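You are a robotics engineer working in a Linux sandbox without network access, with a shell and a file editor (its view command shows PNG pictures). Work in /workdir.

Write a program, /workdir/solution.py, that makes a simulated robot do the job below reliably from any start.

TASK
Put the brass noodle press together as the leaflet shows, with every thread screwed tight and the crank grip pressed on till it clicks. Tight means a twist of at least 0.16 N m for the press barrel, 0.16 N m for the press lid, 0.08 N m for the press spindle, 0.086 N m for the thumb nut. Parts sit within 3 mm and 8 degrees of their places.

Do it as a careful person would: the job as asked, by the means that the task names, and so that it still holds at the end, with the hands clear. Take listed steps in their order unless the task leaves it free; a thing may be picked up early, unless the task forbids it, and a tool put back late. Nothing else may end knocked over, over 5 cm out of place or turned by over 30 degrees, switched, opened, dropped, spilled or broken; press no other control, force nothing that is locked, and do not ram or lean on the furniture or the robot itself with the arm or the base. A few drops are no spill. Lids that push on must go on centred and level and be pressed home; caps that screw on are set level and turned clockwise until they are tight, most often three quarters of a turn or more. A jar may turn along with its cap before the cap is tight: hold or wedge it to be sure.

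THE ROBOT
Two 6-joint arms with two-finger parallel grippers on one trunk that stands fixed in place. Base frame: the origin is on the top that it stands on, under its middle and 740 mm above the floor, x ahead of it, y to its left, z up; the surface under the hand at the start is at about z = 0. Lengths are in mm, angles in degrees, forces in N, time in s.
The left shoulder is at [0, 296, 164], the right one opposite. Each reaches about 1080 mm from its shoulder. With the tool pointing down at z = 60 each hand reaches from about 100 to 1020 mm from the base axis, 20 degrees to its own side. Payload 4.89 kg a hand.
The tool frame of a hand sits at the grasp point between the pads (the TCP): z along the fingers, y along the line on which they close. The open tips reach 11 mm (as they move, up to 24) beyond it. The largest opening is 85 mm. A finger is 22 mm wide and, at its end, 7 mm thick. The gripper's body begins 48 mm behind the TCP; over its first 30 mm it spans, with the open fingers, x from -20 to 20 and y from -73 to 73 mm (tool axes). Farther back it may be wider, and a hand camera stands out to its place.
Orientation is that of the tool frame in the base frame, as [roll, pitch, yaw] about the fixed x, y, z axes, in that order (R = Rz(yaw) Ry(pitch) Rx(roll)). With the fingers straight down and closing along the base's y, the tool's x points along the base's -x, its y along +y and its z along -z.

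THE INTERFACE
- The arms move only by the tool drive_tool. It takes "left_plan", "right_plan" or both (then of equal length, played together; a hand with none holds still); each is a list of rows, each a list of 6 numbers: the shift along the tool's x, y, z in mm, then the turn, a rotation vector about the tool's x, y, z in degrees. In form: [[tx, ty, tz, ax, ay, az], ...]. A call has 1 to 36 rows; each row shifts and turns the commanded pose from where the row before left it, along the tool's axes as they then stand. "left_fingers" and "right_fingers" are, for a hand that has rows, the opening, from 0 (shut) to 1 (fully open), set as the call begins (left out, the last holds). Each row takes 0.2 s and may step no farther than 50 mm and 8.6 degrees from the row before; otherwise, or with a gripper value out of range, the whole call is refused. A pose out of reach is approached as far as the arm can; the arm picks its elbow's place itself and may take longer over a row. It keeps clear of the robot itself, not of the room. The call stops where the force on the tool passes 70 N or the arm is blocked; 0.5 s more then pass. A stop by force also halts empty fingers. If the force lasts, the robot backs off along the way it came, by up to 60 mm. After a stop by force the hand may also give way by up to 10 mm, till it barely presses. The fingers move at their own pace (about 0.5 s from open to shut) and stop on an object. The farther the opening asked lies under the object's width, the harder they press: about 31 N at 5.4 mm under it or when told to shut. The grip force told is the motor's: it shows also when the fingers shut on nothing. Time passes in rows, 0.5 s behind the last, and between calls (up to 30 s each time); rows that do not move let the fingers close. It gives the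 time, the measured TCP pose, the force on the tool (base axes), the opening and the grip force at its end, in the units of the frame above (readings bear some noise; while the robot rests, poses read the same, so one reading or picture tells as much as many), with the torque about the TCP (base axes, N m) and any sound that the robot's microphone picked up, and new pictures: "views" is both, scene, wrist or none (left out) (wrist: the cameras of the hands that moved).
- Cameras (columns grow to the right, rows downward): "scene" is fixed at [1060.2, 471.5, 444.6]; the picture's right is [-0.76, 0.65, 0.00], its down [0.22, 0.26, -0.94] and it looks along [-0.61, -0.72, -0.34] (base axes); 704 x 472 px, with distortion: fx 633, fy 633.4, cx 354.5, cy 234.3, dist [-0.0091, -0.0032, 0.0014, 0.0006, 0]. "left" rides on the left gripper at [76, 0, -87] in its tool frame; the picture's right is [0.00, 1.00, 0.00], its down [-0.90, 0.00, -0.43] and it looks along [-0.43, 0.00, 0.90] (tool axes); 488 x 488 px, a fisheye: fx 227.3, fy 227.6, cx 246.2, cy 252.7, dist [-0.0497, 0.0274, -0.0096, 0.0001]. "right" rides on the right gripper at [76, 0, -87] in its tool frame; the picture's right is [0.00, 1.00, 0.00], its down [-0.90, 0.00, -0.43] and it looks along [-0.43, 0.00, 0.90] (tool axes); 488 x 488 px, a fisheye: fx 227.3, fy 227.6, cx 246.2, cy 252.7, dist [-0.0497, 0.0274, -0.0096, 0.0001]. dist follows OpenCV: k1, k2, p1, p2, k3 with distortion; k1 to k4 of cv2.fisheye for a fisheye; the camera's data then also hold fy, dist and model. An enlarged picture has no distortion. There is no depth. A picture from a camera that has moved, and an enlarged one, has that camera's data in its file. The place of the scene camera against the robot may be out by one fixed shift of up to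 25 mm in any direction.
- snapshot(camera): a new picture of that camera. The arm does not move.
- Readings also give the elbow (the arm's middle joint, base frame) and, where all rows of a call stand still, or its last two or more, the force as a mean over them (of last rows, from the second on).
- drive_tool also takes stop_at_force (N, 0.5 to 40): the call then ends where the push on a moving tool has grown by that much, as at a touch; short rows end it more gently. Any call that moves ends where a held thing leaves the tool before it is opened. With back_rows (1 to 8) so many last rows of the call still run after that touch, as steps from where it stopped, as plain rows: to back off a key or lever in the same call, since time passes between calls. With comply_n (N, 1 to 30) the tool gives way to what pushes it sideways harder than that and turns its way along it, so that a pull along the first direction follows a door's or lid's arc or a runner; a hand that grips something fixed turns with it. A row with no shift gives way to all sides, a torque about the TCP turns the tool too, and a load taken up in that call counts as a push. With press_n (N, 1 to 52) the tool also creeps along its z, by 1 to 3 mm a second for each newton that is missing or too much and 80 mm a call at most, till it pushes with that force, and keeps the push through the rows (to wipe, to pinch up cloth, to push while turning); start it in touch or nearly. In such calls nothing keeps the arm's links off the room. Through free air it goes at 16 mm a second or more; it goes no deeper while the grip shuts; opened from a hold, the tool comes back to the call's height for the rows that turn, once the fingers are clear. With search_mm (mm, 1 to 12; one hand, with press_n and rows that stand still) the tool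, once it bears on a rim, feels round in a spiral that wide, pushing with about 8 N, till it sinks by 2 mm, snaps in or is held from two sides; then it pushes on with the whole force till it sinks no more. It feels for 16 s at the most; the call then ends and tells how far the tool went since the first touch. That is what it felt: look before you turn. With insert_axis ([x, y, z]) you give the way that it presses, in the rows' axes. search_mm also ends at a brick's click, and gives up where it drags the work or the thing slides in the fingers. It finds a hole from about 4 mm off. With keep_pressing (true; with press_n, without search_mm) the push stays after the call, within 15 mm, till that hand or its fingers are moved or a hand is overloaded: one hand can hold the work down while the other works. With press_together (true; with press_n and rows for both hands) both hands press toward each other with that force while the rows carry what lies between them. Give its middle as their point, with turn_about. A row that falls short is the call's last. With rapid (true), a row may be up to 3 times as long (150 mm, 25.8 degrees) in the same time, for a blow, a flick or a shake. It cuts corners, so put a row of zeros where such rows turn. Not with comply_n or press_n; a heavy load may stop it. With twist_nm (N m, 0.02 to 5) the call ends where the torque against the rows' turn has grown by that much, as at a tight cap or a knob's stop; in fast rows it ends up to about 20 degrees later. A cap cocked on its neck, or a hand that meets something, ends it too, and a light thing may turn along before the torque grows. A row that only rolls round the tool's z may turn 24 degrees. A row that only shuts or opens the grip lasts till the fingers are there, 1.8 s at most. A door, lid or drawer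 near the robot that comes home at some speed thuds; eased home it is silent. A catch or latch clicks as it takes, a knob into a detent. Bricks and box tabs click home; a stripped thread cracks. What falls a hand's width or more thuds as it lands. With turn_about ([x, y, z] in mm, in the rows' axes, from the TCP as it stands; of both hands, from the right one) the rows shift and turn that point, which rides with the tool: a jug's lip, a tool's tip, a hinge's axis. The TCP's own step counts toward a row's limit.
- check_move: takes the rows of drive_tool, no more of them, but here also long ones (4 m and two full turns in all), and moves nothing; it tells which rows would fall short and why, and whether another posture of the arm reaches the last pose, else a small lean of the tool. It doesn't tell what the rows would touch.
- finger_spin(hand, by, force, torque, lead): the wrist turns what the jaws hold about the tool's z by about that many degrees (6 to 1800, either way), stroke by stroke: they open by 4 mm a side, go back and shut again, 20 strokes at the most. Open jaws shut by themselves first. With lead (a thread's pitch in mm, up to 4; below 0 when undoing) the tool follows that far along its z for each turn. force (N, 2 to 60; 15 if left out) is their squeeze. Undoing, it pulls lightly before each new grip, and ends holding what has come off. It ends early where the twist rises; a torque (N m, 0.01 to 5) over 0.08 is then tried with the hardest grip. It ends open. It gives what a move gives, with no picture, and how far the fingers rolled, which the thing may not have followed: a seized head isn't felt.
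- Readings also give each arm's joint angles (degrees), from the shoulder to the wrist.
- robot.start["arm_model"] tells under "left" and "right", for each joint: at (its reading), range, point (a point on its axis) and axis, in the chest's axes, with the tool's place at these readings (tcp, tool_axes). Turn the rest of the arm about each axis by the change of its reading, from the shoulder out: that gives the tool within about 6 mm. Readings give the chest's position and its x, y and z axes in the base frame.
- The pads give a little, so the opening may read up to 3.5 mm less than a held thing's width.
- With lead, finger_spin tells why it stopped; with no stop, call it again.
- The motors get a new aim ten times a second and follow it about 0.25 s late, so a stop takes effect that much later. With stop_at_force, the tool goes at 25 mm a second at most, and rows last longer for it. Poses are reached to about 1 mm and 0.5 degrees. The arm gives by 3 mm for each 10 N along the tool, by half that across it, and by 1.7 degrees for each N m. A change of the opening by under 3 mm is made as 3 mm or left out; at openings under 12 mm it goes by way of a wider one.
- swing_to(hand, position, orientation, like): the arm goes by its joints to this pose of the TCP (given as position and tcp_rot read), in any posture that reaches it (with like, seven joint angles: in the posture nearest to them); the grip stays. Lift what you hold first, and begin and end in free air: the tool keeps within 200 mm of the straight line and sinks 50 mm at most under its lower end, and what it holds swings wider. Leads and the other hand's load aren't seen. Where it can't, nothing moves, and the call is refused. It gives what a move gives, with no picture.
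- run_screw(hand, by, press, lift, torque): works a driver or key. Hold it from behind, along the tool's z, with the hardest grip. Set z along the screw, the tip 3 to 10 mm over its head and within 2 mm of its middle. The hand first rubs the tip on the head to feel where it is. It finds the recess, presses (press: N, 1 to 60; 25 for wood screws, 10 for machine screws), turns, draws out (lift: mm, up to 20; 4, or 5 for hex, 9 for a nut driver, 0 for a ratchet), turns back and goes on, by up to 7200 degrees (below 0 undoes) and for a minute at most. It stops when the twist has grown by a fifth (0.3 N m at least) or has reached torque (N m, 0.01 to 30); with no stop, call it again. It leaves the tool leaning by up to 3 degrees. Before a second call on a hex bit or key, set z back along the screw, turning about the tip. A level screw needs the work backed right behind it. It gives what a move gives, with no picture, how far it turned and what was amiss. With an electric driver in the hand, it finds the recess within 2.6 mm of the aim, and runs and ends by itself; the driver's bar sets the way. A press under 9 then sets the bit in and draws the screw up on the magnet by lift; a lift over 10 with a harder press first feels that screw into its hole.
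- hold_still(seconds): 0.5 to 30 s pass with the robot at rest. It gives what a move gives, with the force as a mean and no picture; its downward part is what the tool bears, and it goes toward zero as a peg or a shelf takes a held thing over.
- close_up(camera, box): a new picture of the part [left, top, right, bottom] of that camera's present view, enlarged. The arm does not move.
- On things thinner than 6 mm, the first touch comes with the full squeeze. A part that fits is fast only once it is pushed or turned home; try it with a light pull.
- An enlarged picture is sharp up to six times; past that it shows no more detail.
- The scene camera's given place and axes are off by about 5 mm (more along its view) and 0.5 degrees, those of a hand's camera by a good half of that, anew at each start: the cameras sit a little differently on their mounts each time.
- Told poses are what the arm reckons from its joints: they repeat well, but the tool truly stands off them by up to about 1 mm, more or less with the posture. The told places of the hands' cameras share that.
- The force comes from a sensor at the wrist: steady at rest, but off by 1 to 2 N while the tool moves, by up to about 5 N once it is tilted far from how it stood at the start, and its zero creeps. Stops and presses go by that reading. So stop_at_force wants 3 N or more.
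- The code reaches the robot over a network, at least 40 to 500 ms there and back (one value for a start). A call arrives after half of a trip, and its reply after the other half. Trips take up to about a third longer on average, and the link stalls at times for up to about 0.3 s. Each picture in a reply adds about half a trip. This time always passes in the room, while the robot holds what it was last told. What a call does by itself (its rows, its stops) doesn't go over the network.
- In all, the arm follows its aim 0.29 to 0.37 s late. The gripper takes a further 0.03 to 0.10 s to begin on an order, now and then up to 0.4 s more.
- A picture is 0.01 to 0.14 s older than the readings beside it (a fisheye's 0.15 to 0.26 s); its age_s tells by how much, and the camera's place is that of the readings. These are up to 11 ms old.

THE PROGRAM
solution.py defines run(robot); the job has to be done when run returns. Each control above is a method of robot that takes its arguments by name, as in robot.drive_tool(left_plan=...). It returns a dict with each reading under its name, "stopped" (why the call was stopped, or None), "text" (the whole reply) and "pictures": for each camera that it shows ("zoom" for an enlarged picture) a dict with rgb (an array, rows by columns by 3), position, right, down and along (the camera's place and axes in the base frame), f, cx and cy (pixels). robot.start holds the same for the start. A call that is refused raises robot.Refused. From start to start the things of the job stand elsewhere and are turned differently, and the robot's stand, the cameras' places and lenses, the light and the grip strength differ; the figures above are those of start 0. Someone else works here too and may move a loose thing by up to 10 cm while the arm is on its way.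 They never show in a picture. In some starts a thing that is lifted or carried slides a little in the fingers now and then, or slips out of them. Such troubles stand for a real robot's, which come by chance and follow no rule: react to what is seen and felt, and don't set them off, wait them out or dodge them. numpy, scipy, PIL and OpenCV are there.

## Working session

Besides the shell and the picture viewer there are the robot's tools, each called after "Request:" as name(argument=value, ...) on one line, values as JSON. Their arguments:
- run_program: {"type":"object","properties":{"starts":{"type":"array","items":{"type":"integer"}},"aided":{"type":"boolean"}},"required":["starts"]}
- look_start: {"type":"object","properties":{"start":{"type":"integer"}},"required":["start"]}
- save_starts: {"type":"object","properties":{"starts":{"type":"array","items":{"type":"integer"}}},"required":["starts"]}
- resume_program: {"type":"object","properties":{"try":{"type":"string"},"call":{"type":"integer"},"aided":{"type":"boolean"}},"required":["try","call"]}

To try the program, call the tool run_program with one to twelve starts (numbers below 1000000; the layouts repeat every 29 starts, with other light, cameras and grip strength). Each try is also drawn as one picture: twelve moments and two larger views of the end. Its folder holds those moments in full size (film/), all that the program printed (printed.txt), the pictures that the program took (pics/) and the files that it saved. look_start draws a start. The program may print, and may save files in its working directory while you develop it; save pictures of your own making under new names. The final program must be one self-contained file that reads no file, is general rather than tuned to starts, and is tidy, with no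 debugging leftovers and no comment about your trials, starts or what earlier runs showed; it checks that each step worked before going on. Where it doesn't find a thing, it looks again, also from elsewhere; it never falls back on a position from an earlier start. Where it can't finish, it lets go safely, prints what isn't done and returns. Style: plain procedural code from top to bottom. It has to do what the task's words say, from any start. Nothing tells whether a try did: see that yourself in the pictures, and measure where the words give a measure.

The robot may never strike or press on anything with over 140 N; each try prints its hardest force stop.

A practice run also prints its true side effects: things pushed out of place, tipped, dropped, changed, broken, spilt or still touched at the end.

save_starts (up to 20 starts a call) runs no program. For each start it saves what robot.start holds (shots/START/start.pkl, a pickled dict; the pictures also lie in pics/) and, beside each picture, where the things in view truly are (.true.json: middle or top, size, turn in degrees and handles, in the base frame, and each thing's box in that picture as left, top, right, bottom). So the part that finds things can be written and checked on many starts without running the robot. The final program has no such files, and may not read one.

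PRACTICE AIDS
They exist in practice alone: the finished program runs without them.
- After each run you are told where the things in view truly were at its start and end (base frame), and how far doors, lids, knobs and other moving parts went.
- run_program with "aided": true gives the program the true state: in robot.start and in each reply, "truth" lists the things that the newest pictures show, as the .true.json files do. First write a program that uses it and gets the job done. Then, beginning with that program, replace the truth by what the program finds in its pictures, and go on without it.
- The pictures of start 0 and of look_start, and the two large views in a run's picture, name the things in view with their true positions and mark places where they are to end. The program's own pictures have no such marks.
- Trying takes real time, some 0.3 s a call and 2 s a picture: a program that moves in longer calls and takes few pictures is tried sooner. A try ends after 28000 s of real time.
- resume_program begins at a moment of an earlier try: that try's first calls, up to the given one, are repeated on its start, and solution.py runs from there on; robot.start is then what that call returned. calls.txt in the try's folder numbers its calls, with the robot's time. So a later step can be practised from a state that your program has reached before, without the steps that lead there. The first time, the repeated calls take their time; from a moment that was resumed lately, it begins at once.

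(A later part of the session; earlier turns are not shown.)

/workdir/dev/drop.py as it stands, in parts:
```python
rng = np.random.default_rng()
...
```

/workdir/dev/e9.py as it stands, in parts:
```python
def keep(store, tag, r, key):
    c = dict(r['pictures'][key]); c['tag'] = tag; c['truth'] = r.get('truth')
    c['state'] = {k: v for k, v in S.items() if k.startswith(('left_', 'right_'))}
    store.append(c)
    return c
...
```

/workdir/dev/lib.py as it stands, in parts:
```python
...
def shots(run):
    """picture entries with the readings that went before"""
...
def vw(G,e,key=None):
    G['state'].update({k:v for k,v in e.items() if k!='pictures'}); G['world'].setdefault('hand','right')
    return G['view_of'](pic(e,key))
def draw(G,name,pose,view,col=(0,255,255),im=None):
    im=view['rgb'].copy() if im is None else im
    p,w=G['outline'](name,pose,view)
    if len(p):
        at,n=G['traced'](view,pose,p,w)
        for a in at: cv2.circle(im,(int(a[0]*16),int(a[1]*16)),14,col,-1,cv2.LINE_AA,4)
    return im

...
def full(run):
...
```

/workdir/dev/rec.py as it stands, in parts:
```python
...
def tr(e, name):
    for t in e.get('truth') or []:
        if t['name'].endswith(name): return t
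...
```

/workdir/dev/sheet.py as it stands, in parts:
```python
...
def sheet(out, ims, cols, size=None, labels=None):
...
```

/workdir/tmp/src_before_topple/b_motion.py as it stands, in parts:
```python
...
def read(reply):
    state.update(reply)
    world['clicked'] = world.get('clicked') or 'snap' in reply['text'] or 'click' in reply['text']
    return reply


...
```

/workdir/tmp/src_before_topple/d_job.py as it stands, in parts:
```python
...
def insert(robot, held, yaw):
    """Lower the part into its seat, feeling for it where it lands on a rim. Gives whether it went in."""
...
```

View /workdir/tmp/s.png

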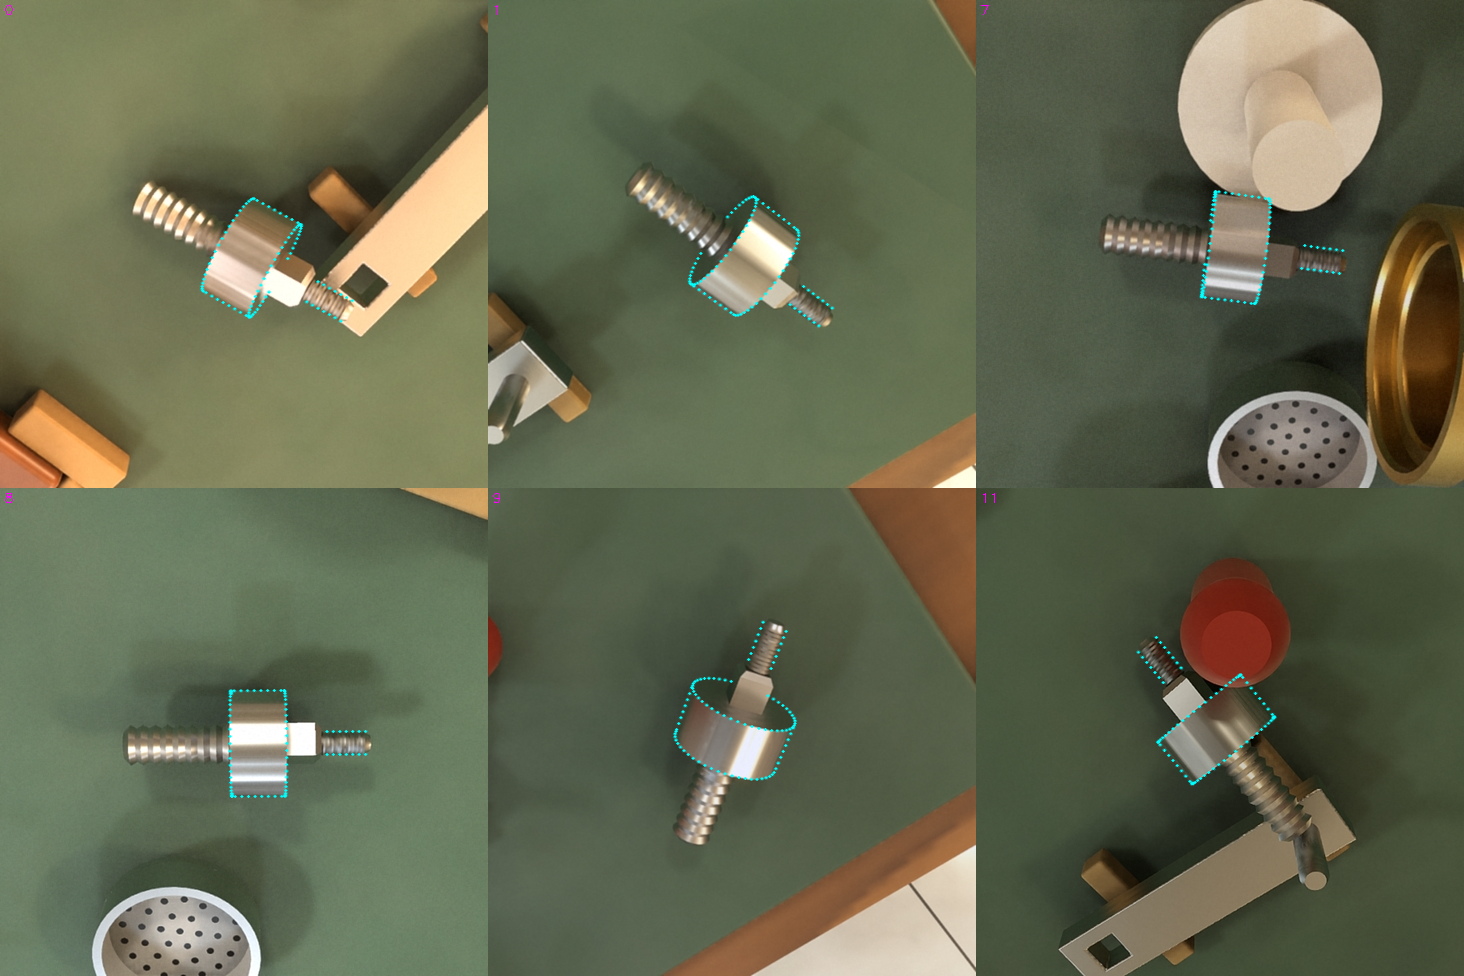

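```bash
cd /workdir; cat > dev/t_any.py <<'EOF'
import sys,time; sys.path.insert(0,'/workdir/dev')
from lib import *
from scipy.spatial.transform import Rotation
E_=lambda k,d: float(os.environ.get(k,d))
def attitudes(name):
    if name=='crank': pairs=[(yaw,lean) for lean in range(-24,25,12) for yaw in range(0,360,6)]
    else: pairs=[(yaw,lean) for lean in range(0,181,15) for yaw in np.linspace(0,360,1+int(35*np.sin(np.radians(lean))),endpoint=False)]
    return Rotation.from_euler('ZY',pairs,degrees=True).as_matrix()
def wholes(G):
    for n in G['ORDER']:
        if n=='crank': G['SHAPES']['whole crank']=G['SHAPES']['crank']; continue
        c=G['SHAPES'][n]['profile']; ring=[(0,c[0][1])]+c+[(0,c[-1][1])]
        convex=[b for a,b,d in zip(ring,ring[1:],ring[2:]) if (b[0]-a[0])*(d[1]-b[1])>(b[1]-a[1])*(d[0]-b[0]) and b[0]>E_('RMIN',4.5)]
        G['SHAPES']['whole '+n]=dict(G['SHAPES'][n],rings=sorted(set(convex)),flanks=[(a,b) for a,b in zip(c,c[1:]) if b[1]>a[1]+3])
def anyfit(G,name,point,views,grain=E_('GRAIN',1.3)):
    steps=np.arange(-16,17,E_('STEP',2.0))
    shifts=np.vstack([G['flat_grid'](steps,steps,z).reshape(-1,3) for z in (12,20)])
    found=[]
    for axes in attitudes(name):
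        b=G['balls_of'](name,(np.zeros(3),axes))
        foot=np.r_[point[:2]-(b[:,:2].min(0)+b[:,:2].max(0))/2,-(b[:,2]-b[:,3]).min()]
        sc=G['sweep']('whole '+name,(foot,axes),views,shifts,grain)
        found.append((sc.max(),foot+shifts[sc.argmax()],axes))
    found.sort(key=lambda f:-f[0]); keep=[f for f in found if abs(f[2][2,2])>0.999 and name!='crank']
    for f in found:
        if all(np.trace(f[2].T@k[2])<2.7 if name=='crank' else f[2][:,2]@k[2][:,2]<0.9 for k in keep): keep.append(f)
        if len(keep)==6: break
    out=[]
    for f in keep:
        pose,share=G['locate']('whole '+name,f[1:],views,[2.5,2.5,4,6,6,3*(name=='crank')])
        n=sum(len(G['outline']('whole '+name,pose,v)[0]) for v in views)
        out.append((f[0],pose,share,n))
    return out
if __name__=='__main__':
  names=sys.argv[1].split(','); ims=[];labs=[]; rng=np.random.default_rng(0)
  for s in (0,1,7,8,9,11):
    run='/workdir/runs/021_start%d'%s; G=full(run); wholes(G)
    for n in names:
        E=[e for e in shots(run) if e['tag']=='drop '+n]
        if len(E)<4: continue
        t=tr(E[0],n); views=[vw(G,e) for e in E[2:4]]
        c=np.array(t['centre']); t0=time.time()
        out=anyfit(G,n,c+np.r_[rng.uniform(-8,8,2),0],views)
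        best=max(out,key=lambda o:(o[2]-0.3)*o[3]); pose=best[1]
        mid=pose[0]+pose[1]@([31.3,0,15.5] if n=='crank' else [0,0,G['PARTS'][n]['bulk'][-1][1]/2])
        ok=abs(G['lean_of'](pose[1])-t['tilt'])<3 and np.linalg.norm(mid-c)<2.6
        print('ok ' if ok else 'BAD',s,n,t['tilt'],'%.0fs'%(time.time()-t0),'|'.join('%.2f L%.0f s%.2f n%d%s'%(o[0],G['lean_of'](o[1][1]),o[2],o[3],'*'*(o is best)) for o in out))
        ims.append(draw(G,'whole '+n,pose,views[0])); labs.append('%d %s'%(s,n))
  sheet('/workdir/tmp/s_%s.png'%names[0],ims,6,260,labs)
EOF
export OMP_NUM_THREADS=1 OPENBLAS_NUM_THREADS=1
python3 dev/t_any.py spindle,grip,nut > tmp/o1.txt 2>&1 & python3 dev/t_any.py lid,die > tmp/o2.txt 2>&1; wait; cat tmp/o1.txt tmp/o2.txt
```

```text
BAD 0 spindle 72 9s 0.28 L5 s0.15 n237|0.24 L171 s0.15 n285|0.41 L83 s0.20 n295|0.40 L108 s0.36 n306*|0.38 L61 s0.18 n302|0.35 L59 s0.15 n288
ok  0 grip 87 8s 0.31 L174 s0.21 n204|0.31 L8 s0.18 n279|0.62 L87 s0.71 n234*|0.53 L113 s0.26 n266|0.52 L91 s0.30 n264|0.46 L135 s0.30 n238
ok  0 nut 0 6s 0.82 L1 s0.73 n172*|0.69 L179 s0.53 n256|0.76 L19 s0.31 n171|0.75 L22 s0.35 n167|0.74 L24 s0.37 n138|0.72 L22 s0.34 n172
ok  1 spindle 90 8s 0.23 L9 s0.13 n241|0.23 L173 s0.14 n283|0.42 L90 s0.42 n306*|0.38 L90 s0.35 n311|0.33 L39 s0.12 n275|0.33 L55 s0.15 n296
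BAD 7 spindle 90 8s 0.36 L8 s0.20 n235|0.30 L177 s0.22 n282|0.45 L90 s0.35 n309*|0.43 L89 s0.34 n305|0.38 L126 s0.15 n304|0.37 L114 s0.17 n301
ok  7 grip 86 8s 0.34 L176 s0.23 n203|0.30 L8 s0.18 n267|0.59 L87 s0.75 n266*|0.48 L81 s0.31 n248|0.48 L128 s0.26 n262|0.48 L126 s0.23 n262
ok  7 nut 0 7s 0.80 L1 s0.57 n172*|0.69 L179 s0.46 n256|0.75 L24 s0.41 n168|0.74 L22 s0.35 n166|0.74 L24 s0.26 n172|0.70 L25 s0.33 n174
ok  8 spindle 90 9s 0.29 L2 s0.16 n236|0.29 L176 s0.17 n281|0.39 L90 s0.35 n296*|0.38 L91 s0.33 n297|0.35 L116 s0.21 n312|0.34 L57 s0.13 n284
ok  8 grip 86 7s 0.27 L174 s0.19 n202|0.26 L4 s0.18 n273|0.62 L86 s0.72 n233*|0.49 L94 s0.30 n250|0.48 L115 s0.28 n265|0.46 L128 s0.26 n257
ok  8 nut 180 6s 0.77 L0 s0.66 n172|0.70 L180 s0.70 n256*|0.71 L26 s0.41 n167|0.69 L32 s0.31 n184|0.68 L22 s0.37 n169|0.68 L151 s0.28 n247
ok  9 spindle 90 9s 0.29 L177 s0.20 n283|0.28 L10 s0.16 n233|0.48 L90 s0.37 n309*|0.42 L65 s0.17 n281|0.41 L125 s0.17 n295|0.41 L149 s0.22 n297
ok  9 grip 86 7s 0.33 L6 s0.18 n290|0.33 L175 s0.16 n210|0.68 L86 s0.80 n268*|0.57 L115 s0.38 n248|0.51 L154 s0.31 n191|0.49 L113 s0.24 n248
ok  9 nut 0 6s 0.82 L1 s0.77 n172*|0.70 L180 s0.55 n256|0.76 L21 s0.35 n136|0.74 L26 s0.41 n169|0.71 L27 s0.29 n173|0.68 L23 s0.32 n177
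ok  11 spindle 106 9s 0.29 L7 s0.13 n247|0.26 L176 s0.13 n284|0.38 L107 s0.38 n303*|0.37 L34 s0.20 n251|0.36 L71 s0.24 n309|0.35 L102 s0.18 n313
ok  11 grip 87 7s 0.39 L173 s0.27 n204|0.34 L10 s0.19 n262|0.69 L87 s0.77 n269*|0.56 L148 s0.37 n228|0.55 L119 s0.31 n244|0.53 L137 s0.22 n235
ok  11 nut 180 6s 0.78 L1 s0.62 n172|0.68 L180 s0.62 n257*|0.72 L26 s0.41 n172|0.72 L24 s0.34 n168|0.68 L24 s0.29 n174|0.66 L23 s0.32 n175
ok  0 lid 0 15s 0.79 L0 s0.64 n557*|0.63 L171 s0.29 n475|0.59 L146 s0.26 n471|0.59 L150 s0.22 n480|0.58 L147 s0.25 n470|0.58 L156 s0.26 n464
ok  0 die 0 8s 0.80 L180 s0.83 n249|0.78 L0 s0.86 n383*|0.72 L153 s0.50 n234|0.71 L153 s0.47 n235|0.70 L27 s0.40 n371|0.68 L26 s0.39 n366
ok  1 lid 0 15s 0.74 L0 s0.66 n556*|0.56 L171 s0.26 n478|0.53 L150 s0.24 n482|0.51 L147 s0.23 n471|0.51 L140 s0.26 n490|0.51 L157 s0.20 n469
ok  1 die 0 9s 0.79 L180 s0.83 n250|0.77 L0 s0.85 n384*|0.71 L159 s0.40 n231|0.71 L153 s0.53 n233|0.69 L27 s0.44 n367|0.68 L24 s0.34 n379
ok  7 lid 180 16s 0.88 L180 s0.74 n477*|0.52 L0 s0.53 n556|0.74 L151 s0.41 n467|0.73 L157 s0.38 n461|0.71 L156 s0.34 n458|0.65 L153 s0.39 n462
ok  7 die 0 9s 0.77 L180 s0.77 n248|0.76 L0 s0.80 n384*|0.70 L157 s0.41 n201|0.69 L158 s0.36 n249|0.69 L153 s0.41 n242|0.67 L27 s0.42 n365
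ok  8 lid 0 15s 0.76 L0 s0.61 n557*|0.61 L173 s0.26 n477|0.58 L147 s0.27 n463|0.56 L143 s0.23 n485|0.53 L157 s0.23 n480|0.50 L152 s0.24 n473
ok  8 die 0 9s 0.77 L180 s0.80 n249|0.75 L0 s0.81 n384*|0.70 L152 s0.36 n247|0.68 L157 s0.40 n201|0.68 L152 s0.51 n233|0.67 L24 s0.36 n370
ok  9 lid 0 16s 0.73 L0 s0.58 n558*|0.65 L175 s0.26 n476|0.67 L146 s0.24 n472|0.61 L151 s0.22 n425|0.59 L152 s0.24 n463|0.56 L156 s0.25 n483
ok  9 die 0 9s 0.78 L180 s0.83 n250|0.76 L0 s0.84 n384*|0.70 L154 s0.34 n246|0.69 L148 s0.40 n242|0.69 L151 s0.39 n246|0.67 L27 s0.38 n366
ok  11 lid 0 16s 0.78 L0 s0.69 n557*|0.64 L170 s0.28 n476|0.62 L146 s0.21 n471|0.61 L156 s0.29 n458|0.58 L141 s0.24 n479|0.56 L153 s0.21 n471
ok  11 die 0 9s 0.78 L180 s0.81 n248|0.76 L0 s0.81 n384*|0.72 L152 s0.47 n233|0.72 L153 s0.53 n234|0.71 L147 s0.33 n250|0.70 L26 s0.35 n367
```

```bash
cd /workdir; python3 - <<'EOF'
s=open('dev/t_any.py').read()
s=s.replace("def anyfit(","""    G['SHAPES']['whole spindle']['flanks']=[f for f in G['SHAPES']['whole spindle']['flanks'] if f[0][1]>20]
    G['SHAPES']['whole spindle']['rings']=[(12.9,26.4),(12.9,39.4)]
def stray(G,name,pose,views):
    c=G['SHAPES'][name]['profile']
    pts=np.array([(r-1)*G['level'](a)+z*G['UP'] for (r,z0),(_,z1) in zip(c,c[1:]) for z in np.arange(z0+1,z1,3) for a in range(0,360,30)])+G['SHAPES'][name].get('axis',0)
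    return np.mean([G['sample'](G['greenness'](v),G['pixels'](v,pose[0]+pts@pose[1].T))>0 for v in views])
def anyfit(""")
s=s.replace("out.append((f[0],pose,share,n))","out.append((f[0],pose,share,n,stray(G,name,pose,views)))")
s=s.replace("(o[2]-0.3)*o[3])","(o[2]-0.3)*o[3]*(1-o[4])**2)")
s=s.replace("n%d%s'%(o[0],G['lean_of'](o[1][1]),o[2],o[3],","n%d g%.2f%s'%(o[0],G['lean_of'](o[1][1]),o[2],o[3],o[4],").replace("for o in out))","for o in sorted(out,key=lambda o:-o[2])[:3]))")
open('dev/t_any.py','w').write(s)
EOF
export OMP_NUM_THREADS=1 OPENBLAS_NUM_THREADS=1
python3 dev/t_any.py spindle,nut > tmp/o1.txt 2>&1 & python3 dev/t_any.py lid,die > tmp/o2.txt 2>&1; wait; cat tmp/o1.txt tmp/o2.txt
```

```text
BAD 0 spindle 72 6s 0.42 L109 s0.43 n205 g0.10*|0.41 L83 s0.26 n197 g0.13|0.37 L132 s0.21 n192 g0.16
ok  0 nut 0 6s 0.81 L1 s0.71 n172 g0.00*|0.69 L178 s0.51 n256 g0.00|0.68 L22 s0.34 n169 g0.00
ok  1 spindle 90 6s 0.43 L90 s0.60 n206 g0.28*|0.48 L90 s0.52 n199 g0.33|0.38 L120 s0.21 n186 g0.49
ok  7 spindle 90 5s 0.41 L88 s0.45 n207 g0.20*|0.50 L90 s0.42 n215 g0.26|0.38 L178 s0.30 n158 g0.15
ok  7 nut 0 6s 0.78 L1 s0.59 n172 g0.07*|0.67 L179 s0.46 n256 g0.07|0.76 L27 s0.44 n167 g0.06
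BAD 8 spindle 90 6s 0.44 L93 s0.41 n211 g0.37*|0.30 L174 s0.20 n158 g0.38|0.40 L112 s0.20 n192 g0.48
ok  8 nut 180 6s 0.71 L180 s0.69 n256 g0.12*|0.77 L0 s0.65 n172 g0.11|0.70 L26 s0.42 n170 g0.08
ok  9 spindle 90 6s 0.45 L90 s0.51 n203 g0.11*|0.50 L90 s0.47 n206 g0.27|0.32 L174 s0.26 n159 g0.25
ok  9 nut 0 6s 0.82 L0 s0.76 n172 g0.09*|0.69 L180 s0.55 n256 g0.09|0.73 L22 s0.37 n172 g0.11
BAD 11 spindle 106 6s 0.46 L74 s0.48 n202 g0.29*|0.46 L150 s0.25 n169 g0.15|0.38 L103 s0.20 n186 g0.67
ok  11 nut 180 6s 0.79 L0 s0.63 n172 g0.13|0.67 L180 s0.62 n257 g0.13*|0.71 L26 s0.38 n172 g0.14
ok  0 lid 0 13s 0.79 L0 s0.64 n557 g0.00*|0.63 L171 s0.29 n475 g0.13|0.59 L146 s0.26 n471 g0.15
ok  0 die 0 8s 0.78 L0 s0.86 n383 g0.24*|0.80 L180 s0.83 n249 g0.17|0.72 L153 s0.50 n234 g0.18
ok  1 lid 0 15s 0.74 L0 s0.66 n556 g0.05*|0.56 L171 s0.26 n478 g0.10|0.51 L140 s0.26 n490 g0.20
ok  1 die 0 9s 0.77 L0 s0.85 n384 g0.26*|0.79 L180 s0.83 n250 g0.21|0.71 L153 s0.53 n233 g0.22
ok  7 lid 180 14s 0.88 L180 s0.74 n477 g0.04*|0.52 L0 s0.53 n556 g0.04|0.74 L151 s0.41 n467 g0.02
ok  7 die 0 8s 0.76 L0 s0.80 n384 g0.25*|0.77 L180 s0.77 n248 g0.20|0.67 L27 s0.42 n365 g0.16
ok  8 lid 0 15s 0.76 L0 s0.61 n557 g0.07*|0.58 L147 s0.27 n463 g0.21|0.61 L173 s0.26 n477 g0.19
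ok  8 die 0 8s 0.75 L0 s0.81 n384 g0.26*|0.77 L180 s0.80 n249 g0.22|0.68 L152 s0.51 n233 g0.19
ok  9 lid 0 14s 0.73 L0 s0.58 n558 g0.07*|0.65 L175 s0.26 n476 g0.14|0.56 L156 s0.25 n483 g0.18
ok  9 die 0 9s 0.76 L0 s0.84 n384 g0.28*|0.78 L180 s0.83 n250 g0.23|0.69 L148 s0.40 n242 g0.23
ok  11 lid 0 15s 0.78 L0 s0.69 n557 g0.06*|0.61 L156 s0.29 n458 g0.18|0.64 L170 s0.28 n476 g0.14
ok  11 die 0 8s 0.78 L180 s0.81 n248 g0.22|0.76 L0 s0.81 n384 g0.26*|0.72 L153 s0.53 n234 g0.21
```

```bash
cd /workdir; python3 - <<'EOF'
s=open('dev/t_any.py').read()
s=s.replace("    out=[]\n","""    out=[]
    _,foot,axes=found[0]
    keep.append((0,foot+66*axes[:,2],axes*[-1,1,-1]))
""")
s=s.replace("(o[2]-0.3)*o[3]*(1-o[4])**2)","o[3]*(o[2]*(1-o[4]))**3)")
s=s.replace("['rings']=[(12.9,26.4),(12.9,39.4)]","['rings']=[(12.9,26.4),(12.9,39.4)]+[[],[(3.6,0),(2,60)],[(3.6,0),(4.1,47)],[(3.6,0)]][int(E_('V',0))]")
open('dev/t_any.py','w').write(s)
EOF
export OMP_NUM_THREADS=1 OPENBLAS_NUM_THREADS=1
(V=0 python3 dev/t_any.py spindle; V=1 python3 dev/t_any.py spindle) > tmp/o1.txt 2>&1 & (V=2 python3 dev/t_any.py spindle;V=3 python3 dev/t_any.py spindle) > tmp/o2.txt 2>&1; wait; cat tmp/o1.txt tmp/o2.txt
```

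```text
ok  0 spindle 72 6s 0.00 L72 s0.55 n214 g0.08*|0.42 L109 s0.43 n205 g0.10|0.41 L83 s0.26 n197 g0.13
ok  1 spindle 90 6s 0.00 L90 s0.62 n208 g0.27*|0.40 L90 s0.59 n206 g0.28|0.46 L90 s0.51 n215 g0.32
ok  7 spindle 90 6s 0.40 L90 s0.46 n205 g0.19*|0.00 L88 s0.44 n206 g0.20|0.46 L90 s0.42 n215 g0.26
ok  8 spindle 90 7s 0.38 L90 s0.50 n196 g0.30*|0.00 L91 s0.49 n200 g0.30|0.46 L90 s0.42 n199 g0.32
ok  9 spindle 90 7s 0.51 L90 s0.51 n203 g0.11*|0.00 L89 s0.28 n205 g0.16|0.53 L91 s0.25 n204 g0.24
ok  11 spindle 106 6s 0.00 L106 s0.54 n192 g0.19*|0.46 L73 s0.46 n201 g0.29|0.43 L116 s0.32 n202 g0.27
BAD 0 spindle 72 8s 0.36 L110 s0.36 n227 g0.11*|0.42 L97 s0.29 n243 g0.08|0.00 L81 s0.24 n231 g0.20
ok  1 spindle 90 8s 0.00 L90 s0.56 n235 g0.28*|0.41 L90 s0.45 n250 g0.32|0.40 L90 s0.33 n236 g0.45
ok  7 spindle 90 8s 0.38 L89 s0.48 n230 g0.19*|0.00 L88 s0.44 n233 g0.22|0.41 L92 s0.36 n251 g0.27
ok  8 spindle 90 8s 0.00 L90 s0.43 n222 g0.30*|0.41 L90 s0.39 n234 g0.32|0.36 L81 s0.21 n241 g0.69
ok  9 spindle 90 8s 0.46 L90 s0.44 n261 g0.12*|0.47 L91 s0.24 n261 g0.27|0.39 L102 s0.24 n235 g0.84
ok  11 spindle 106 8s 0.00 L106 s0.46 n242 g0.17*|0.41 L72 s0.33 n233 g0.26|0.33 L174 s0.22 n208 g0.49
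ok  0 spindle 72 8s 0.00 L72 s0.48 n250 g0.09*|0.42 L108 s0.41 n238 g0.09|0.36 L74 s0.39 n251 g0.18
ok  1 spindle 90 7s 0.39 L90 s0.57 n240 g0.28*|0.00 L90 s0.53 n238 g0.28|0.41 L90 s0.43 n236 g0.32
ok  7 spindle 90 8s 0.40 L90 s0.44 n238 g0.24*|0.39 L90 s0.37 n250 g0.26|0.00 L90 s0.37 n250 g0.26
ok  8 spindle 90 8s 0.00 L90 s0.48 n227 g0.30*|0.38 L90 s0.47 n227 g0.30|0.40 L91 s0.36 n235 g0.33
ok  9 spindle 90 8s 0.43 L90 s0.45 n262 g0.11*|0.00 L89 s0.25 n264 g0.23|0.38 L147 s0.23 n232 g0.21
BAD 11 spindle 106 8s 0.39 L72 s0.27 n234 g0.29|0.41 L115 s0.26 n262 g0.27*|0.33 L174 s0.22 n208 g0.49
ok  0 spindle 72 7s 0.00 L72 s0.54 n214 g0.08*|0.45 L108 s0.51 n206 g0.08|0.39 L72 s0.46 n215 g0.17
ok  1 spindle 90 7s 0.00 L90 s0.62 n208 g0.27*|0.41 L90 s0.59 n206 g0.28|0.46 L90 s0.51 n215 g0.32
ok  7 spindle 90 7s 0.42 L90 s0.46 n205 g0.19*|0.00 L88 s0.44 n206 g0.20|0.45 L90 s0.42 n215 g0.26
ok  8 spindle 90 8s 0.39 L90 s0.50 n196 g0.30*|0.00 L91 s0.49 n200 g0.30|0.46 L90 s0.42 n199 g0.32
ok  9 spindle 90 7s 0.45 L90 s0.48 n228 g0.11*|0.38 L102 s0.28 n208 g0.84|0.00 L89 s0.25 n229 g0.18
BAD 11 spindle 106 7s 0.44 L73 s0.46 n201 g0.29*|0.00 L108 s0.34 n220 g0.19|0.33 L174 s0.22 n208 g0.49
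```

```bash
cd /workdir; python3 - <<'EOF'
s=open('dev/t_any.py').read()
s=s.replace("G['sample'](G['greenness'](v),G['pixels'](v,pose[0]+pts@pose[1].T))>0 for","G['tint_of'](v,(pose[0]+pts@pose[1].T)[:,None])[:,0]<E_('TH',0.07) for")
open('dev/t_any.py','w').write(s)
EOF
export OMP_NUM_THREADS=1 OPENBLAS_NUM_THREADS=1
(TH=0.05 python3 dev/t_any.py spindle; TH=0.08 python3 dev/t_any.py spindle) > tmp/o1.txt 2>&1 & (TH=0.08 python3 dev/t_any.py nut,die) > tmp/o2.txt 2>&1; wait; cat tmp/o1.txt tmp/o2.txt
```

```text
ok  0 spindle 72 7s 0.00 L72 s0.55 n214 g0.14*|0.42 L109 s0.43 n205 g0.20|0.41 L83 s0.26 n197 g0.21
ok  1 spindle 90 7s 0.00 L90 s0.62 n208 g0.13*|0.40 L90 s0.59 n206 g0.13|0.46 L90 s0.51 n215 g0.20
ok  7 spindle 90 6s 0.40 L90 s0.46 n205 g0.15*|0.00 L88 s0.44 n206 g0.16|0.46 L90 s0.42 n215 g0.24
ok  8 spindle 90 7s 0.38 L90 s0.50 n196 g0.14*|0.00 L91 s0.49 n200 g0.14|0.46 L90 s0.42 n199 g0.27
ok  9 spindle 90 7s 0.51 L90 s0.51 n203 g0.08*|0.00 L89 s0.28 n205 g0.12|0.53 L91 s0.25 n204 g0.21
ok  11 spindle 106 7s 0.00 L106 s0.54 n192 g0.05*|0.46 L73 s0.46 n201 g0.19|0.43 L116 s0.32 n202 g0.28
ok  0 spindle 72 7s 0.00 L72 s0.55 n214 g0.24*|0.42 L109 s0.43 n205 g0.25|0.41 L83 s0.26 n197 g0.27
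ok  1 spindle 90 7s 0.00 L90 s0.62 n208 g0.17*|0.40 L90 s0.59 n206 g0.18|0.46 L90 s0.51 n215 g0.24
ok  7 spindle 90 7s 0.40 L90 s0.46 n205 g0.19*|0.00 L88 s0.44 n206 g0.22|0.46 L90 s0.42 n215 g0.27
ok  8 spindle 90 7s 0.38 L90 s0.50 n196 g0.18|0.00 L91 s0.49 n200 g0.17*|0.46 L90 s0.42 n199 g0.27
ok  9 spindle 90 7s 0.51 L90 s0.51 n203 g0.09*|0.00 L89 s0.28 n205 g0.13|0.53 L91 s0.25 n204 g0.22
ok  11 spindle 106 7s 0.00 L106 s0.54 n192 g0.09*|0.46 L73 s0.46 n201 g0.25|0.43 L116 s0.32 n202 g0.31
ok  0 nut 0 7s 0.82 L1 s0.72 n172 g0.00*|0.70 L179 s0.52 n256 g0.00|0.73 L23 s0.39 n166 g0.00
ok  0 die 0 10s 0.78 L0 s0.86 n383 g0.24*|0.80 L180 s0.83 n249 g0.18|0.72 L153 s0.50 n234 g0.21
ok  1 die 0 10s 0.77 L0 s0.85 n384 g0.23*|0.82 L180 s0.83 n250 g0.18|0.74 L153 s0.53 n233 g0.19
ok  7 nut 0 7s 0.80 L0 s0.56 n172 g0.01*|0.67 L179 s0.47 n256 g0.01|0.75 L25 s0.39 n167 g0.00
ok  7 die 0 10s 0.76 L0 s0.79 n384 g0.24*|0.77 L180 s0.77 n248 g0.19|0.73 L152 s0.51 n235 g0.18
ok  8 nut 180 7s 0.71 L180 s0.70 n256 g0.00*|0.79 L0 s0.62 n172 g0.00|0.70 L27 s0.41 n172 g0.00
ok  8 die 0 11s 0.74 L0 s0.81 n384 g0.24*|0.77 L180 s0.81 n249 g0.20|0.70 L152 s0.49 n233 g0.19
ok  9 nut 0 8s 0.82 L1 s0.76 n172 g0.00*|0.68 L179 s0.57 n256 g0.00|0.70 L27 s0.39 n178 g0.01
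ok  9 die 0 11s 0.80 L0 s0.84 n384 g0.28*|0.80 L180 s0.82 n250 g0.22|0.70 L159 s0.43 n232 g0.20
ok  11 nut 180 7s 0.78 L0 s0.63 n172 g0.00|0.68 L180 s0.62 n256 g0.00*|0.73 L27 s0.39 n173 g0.01
ok  11 die 0 10s 0.79 L180 s0.81 n248 g0.20|0.76 L0 s0.81 n384 g0.26*|0.69 L152 s0.46 n235 g0.20
```

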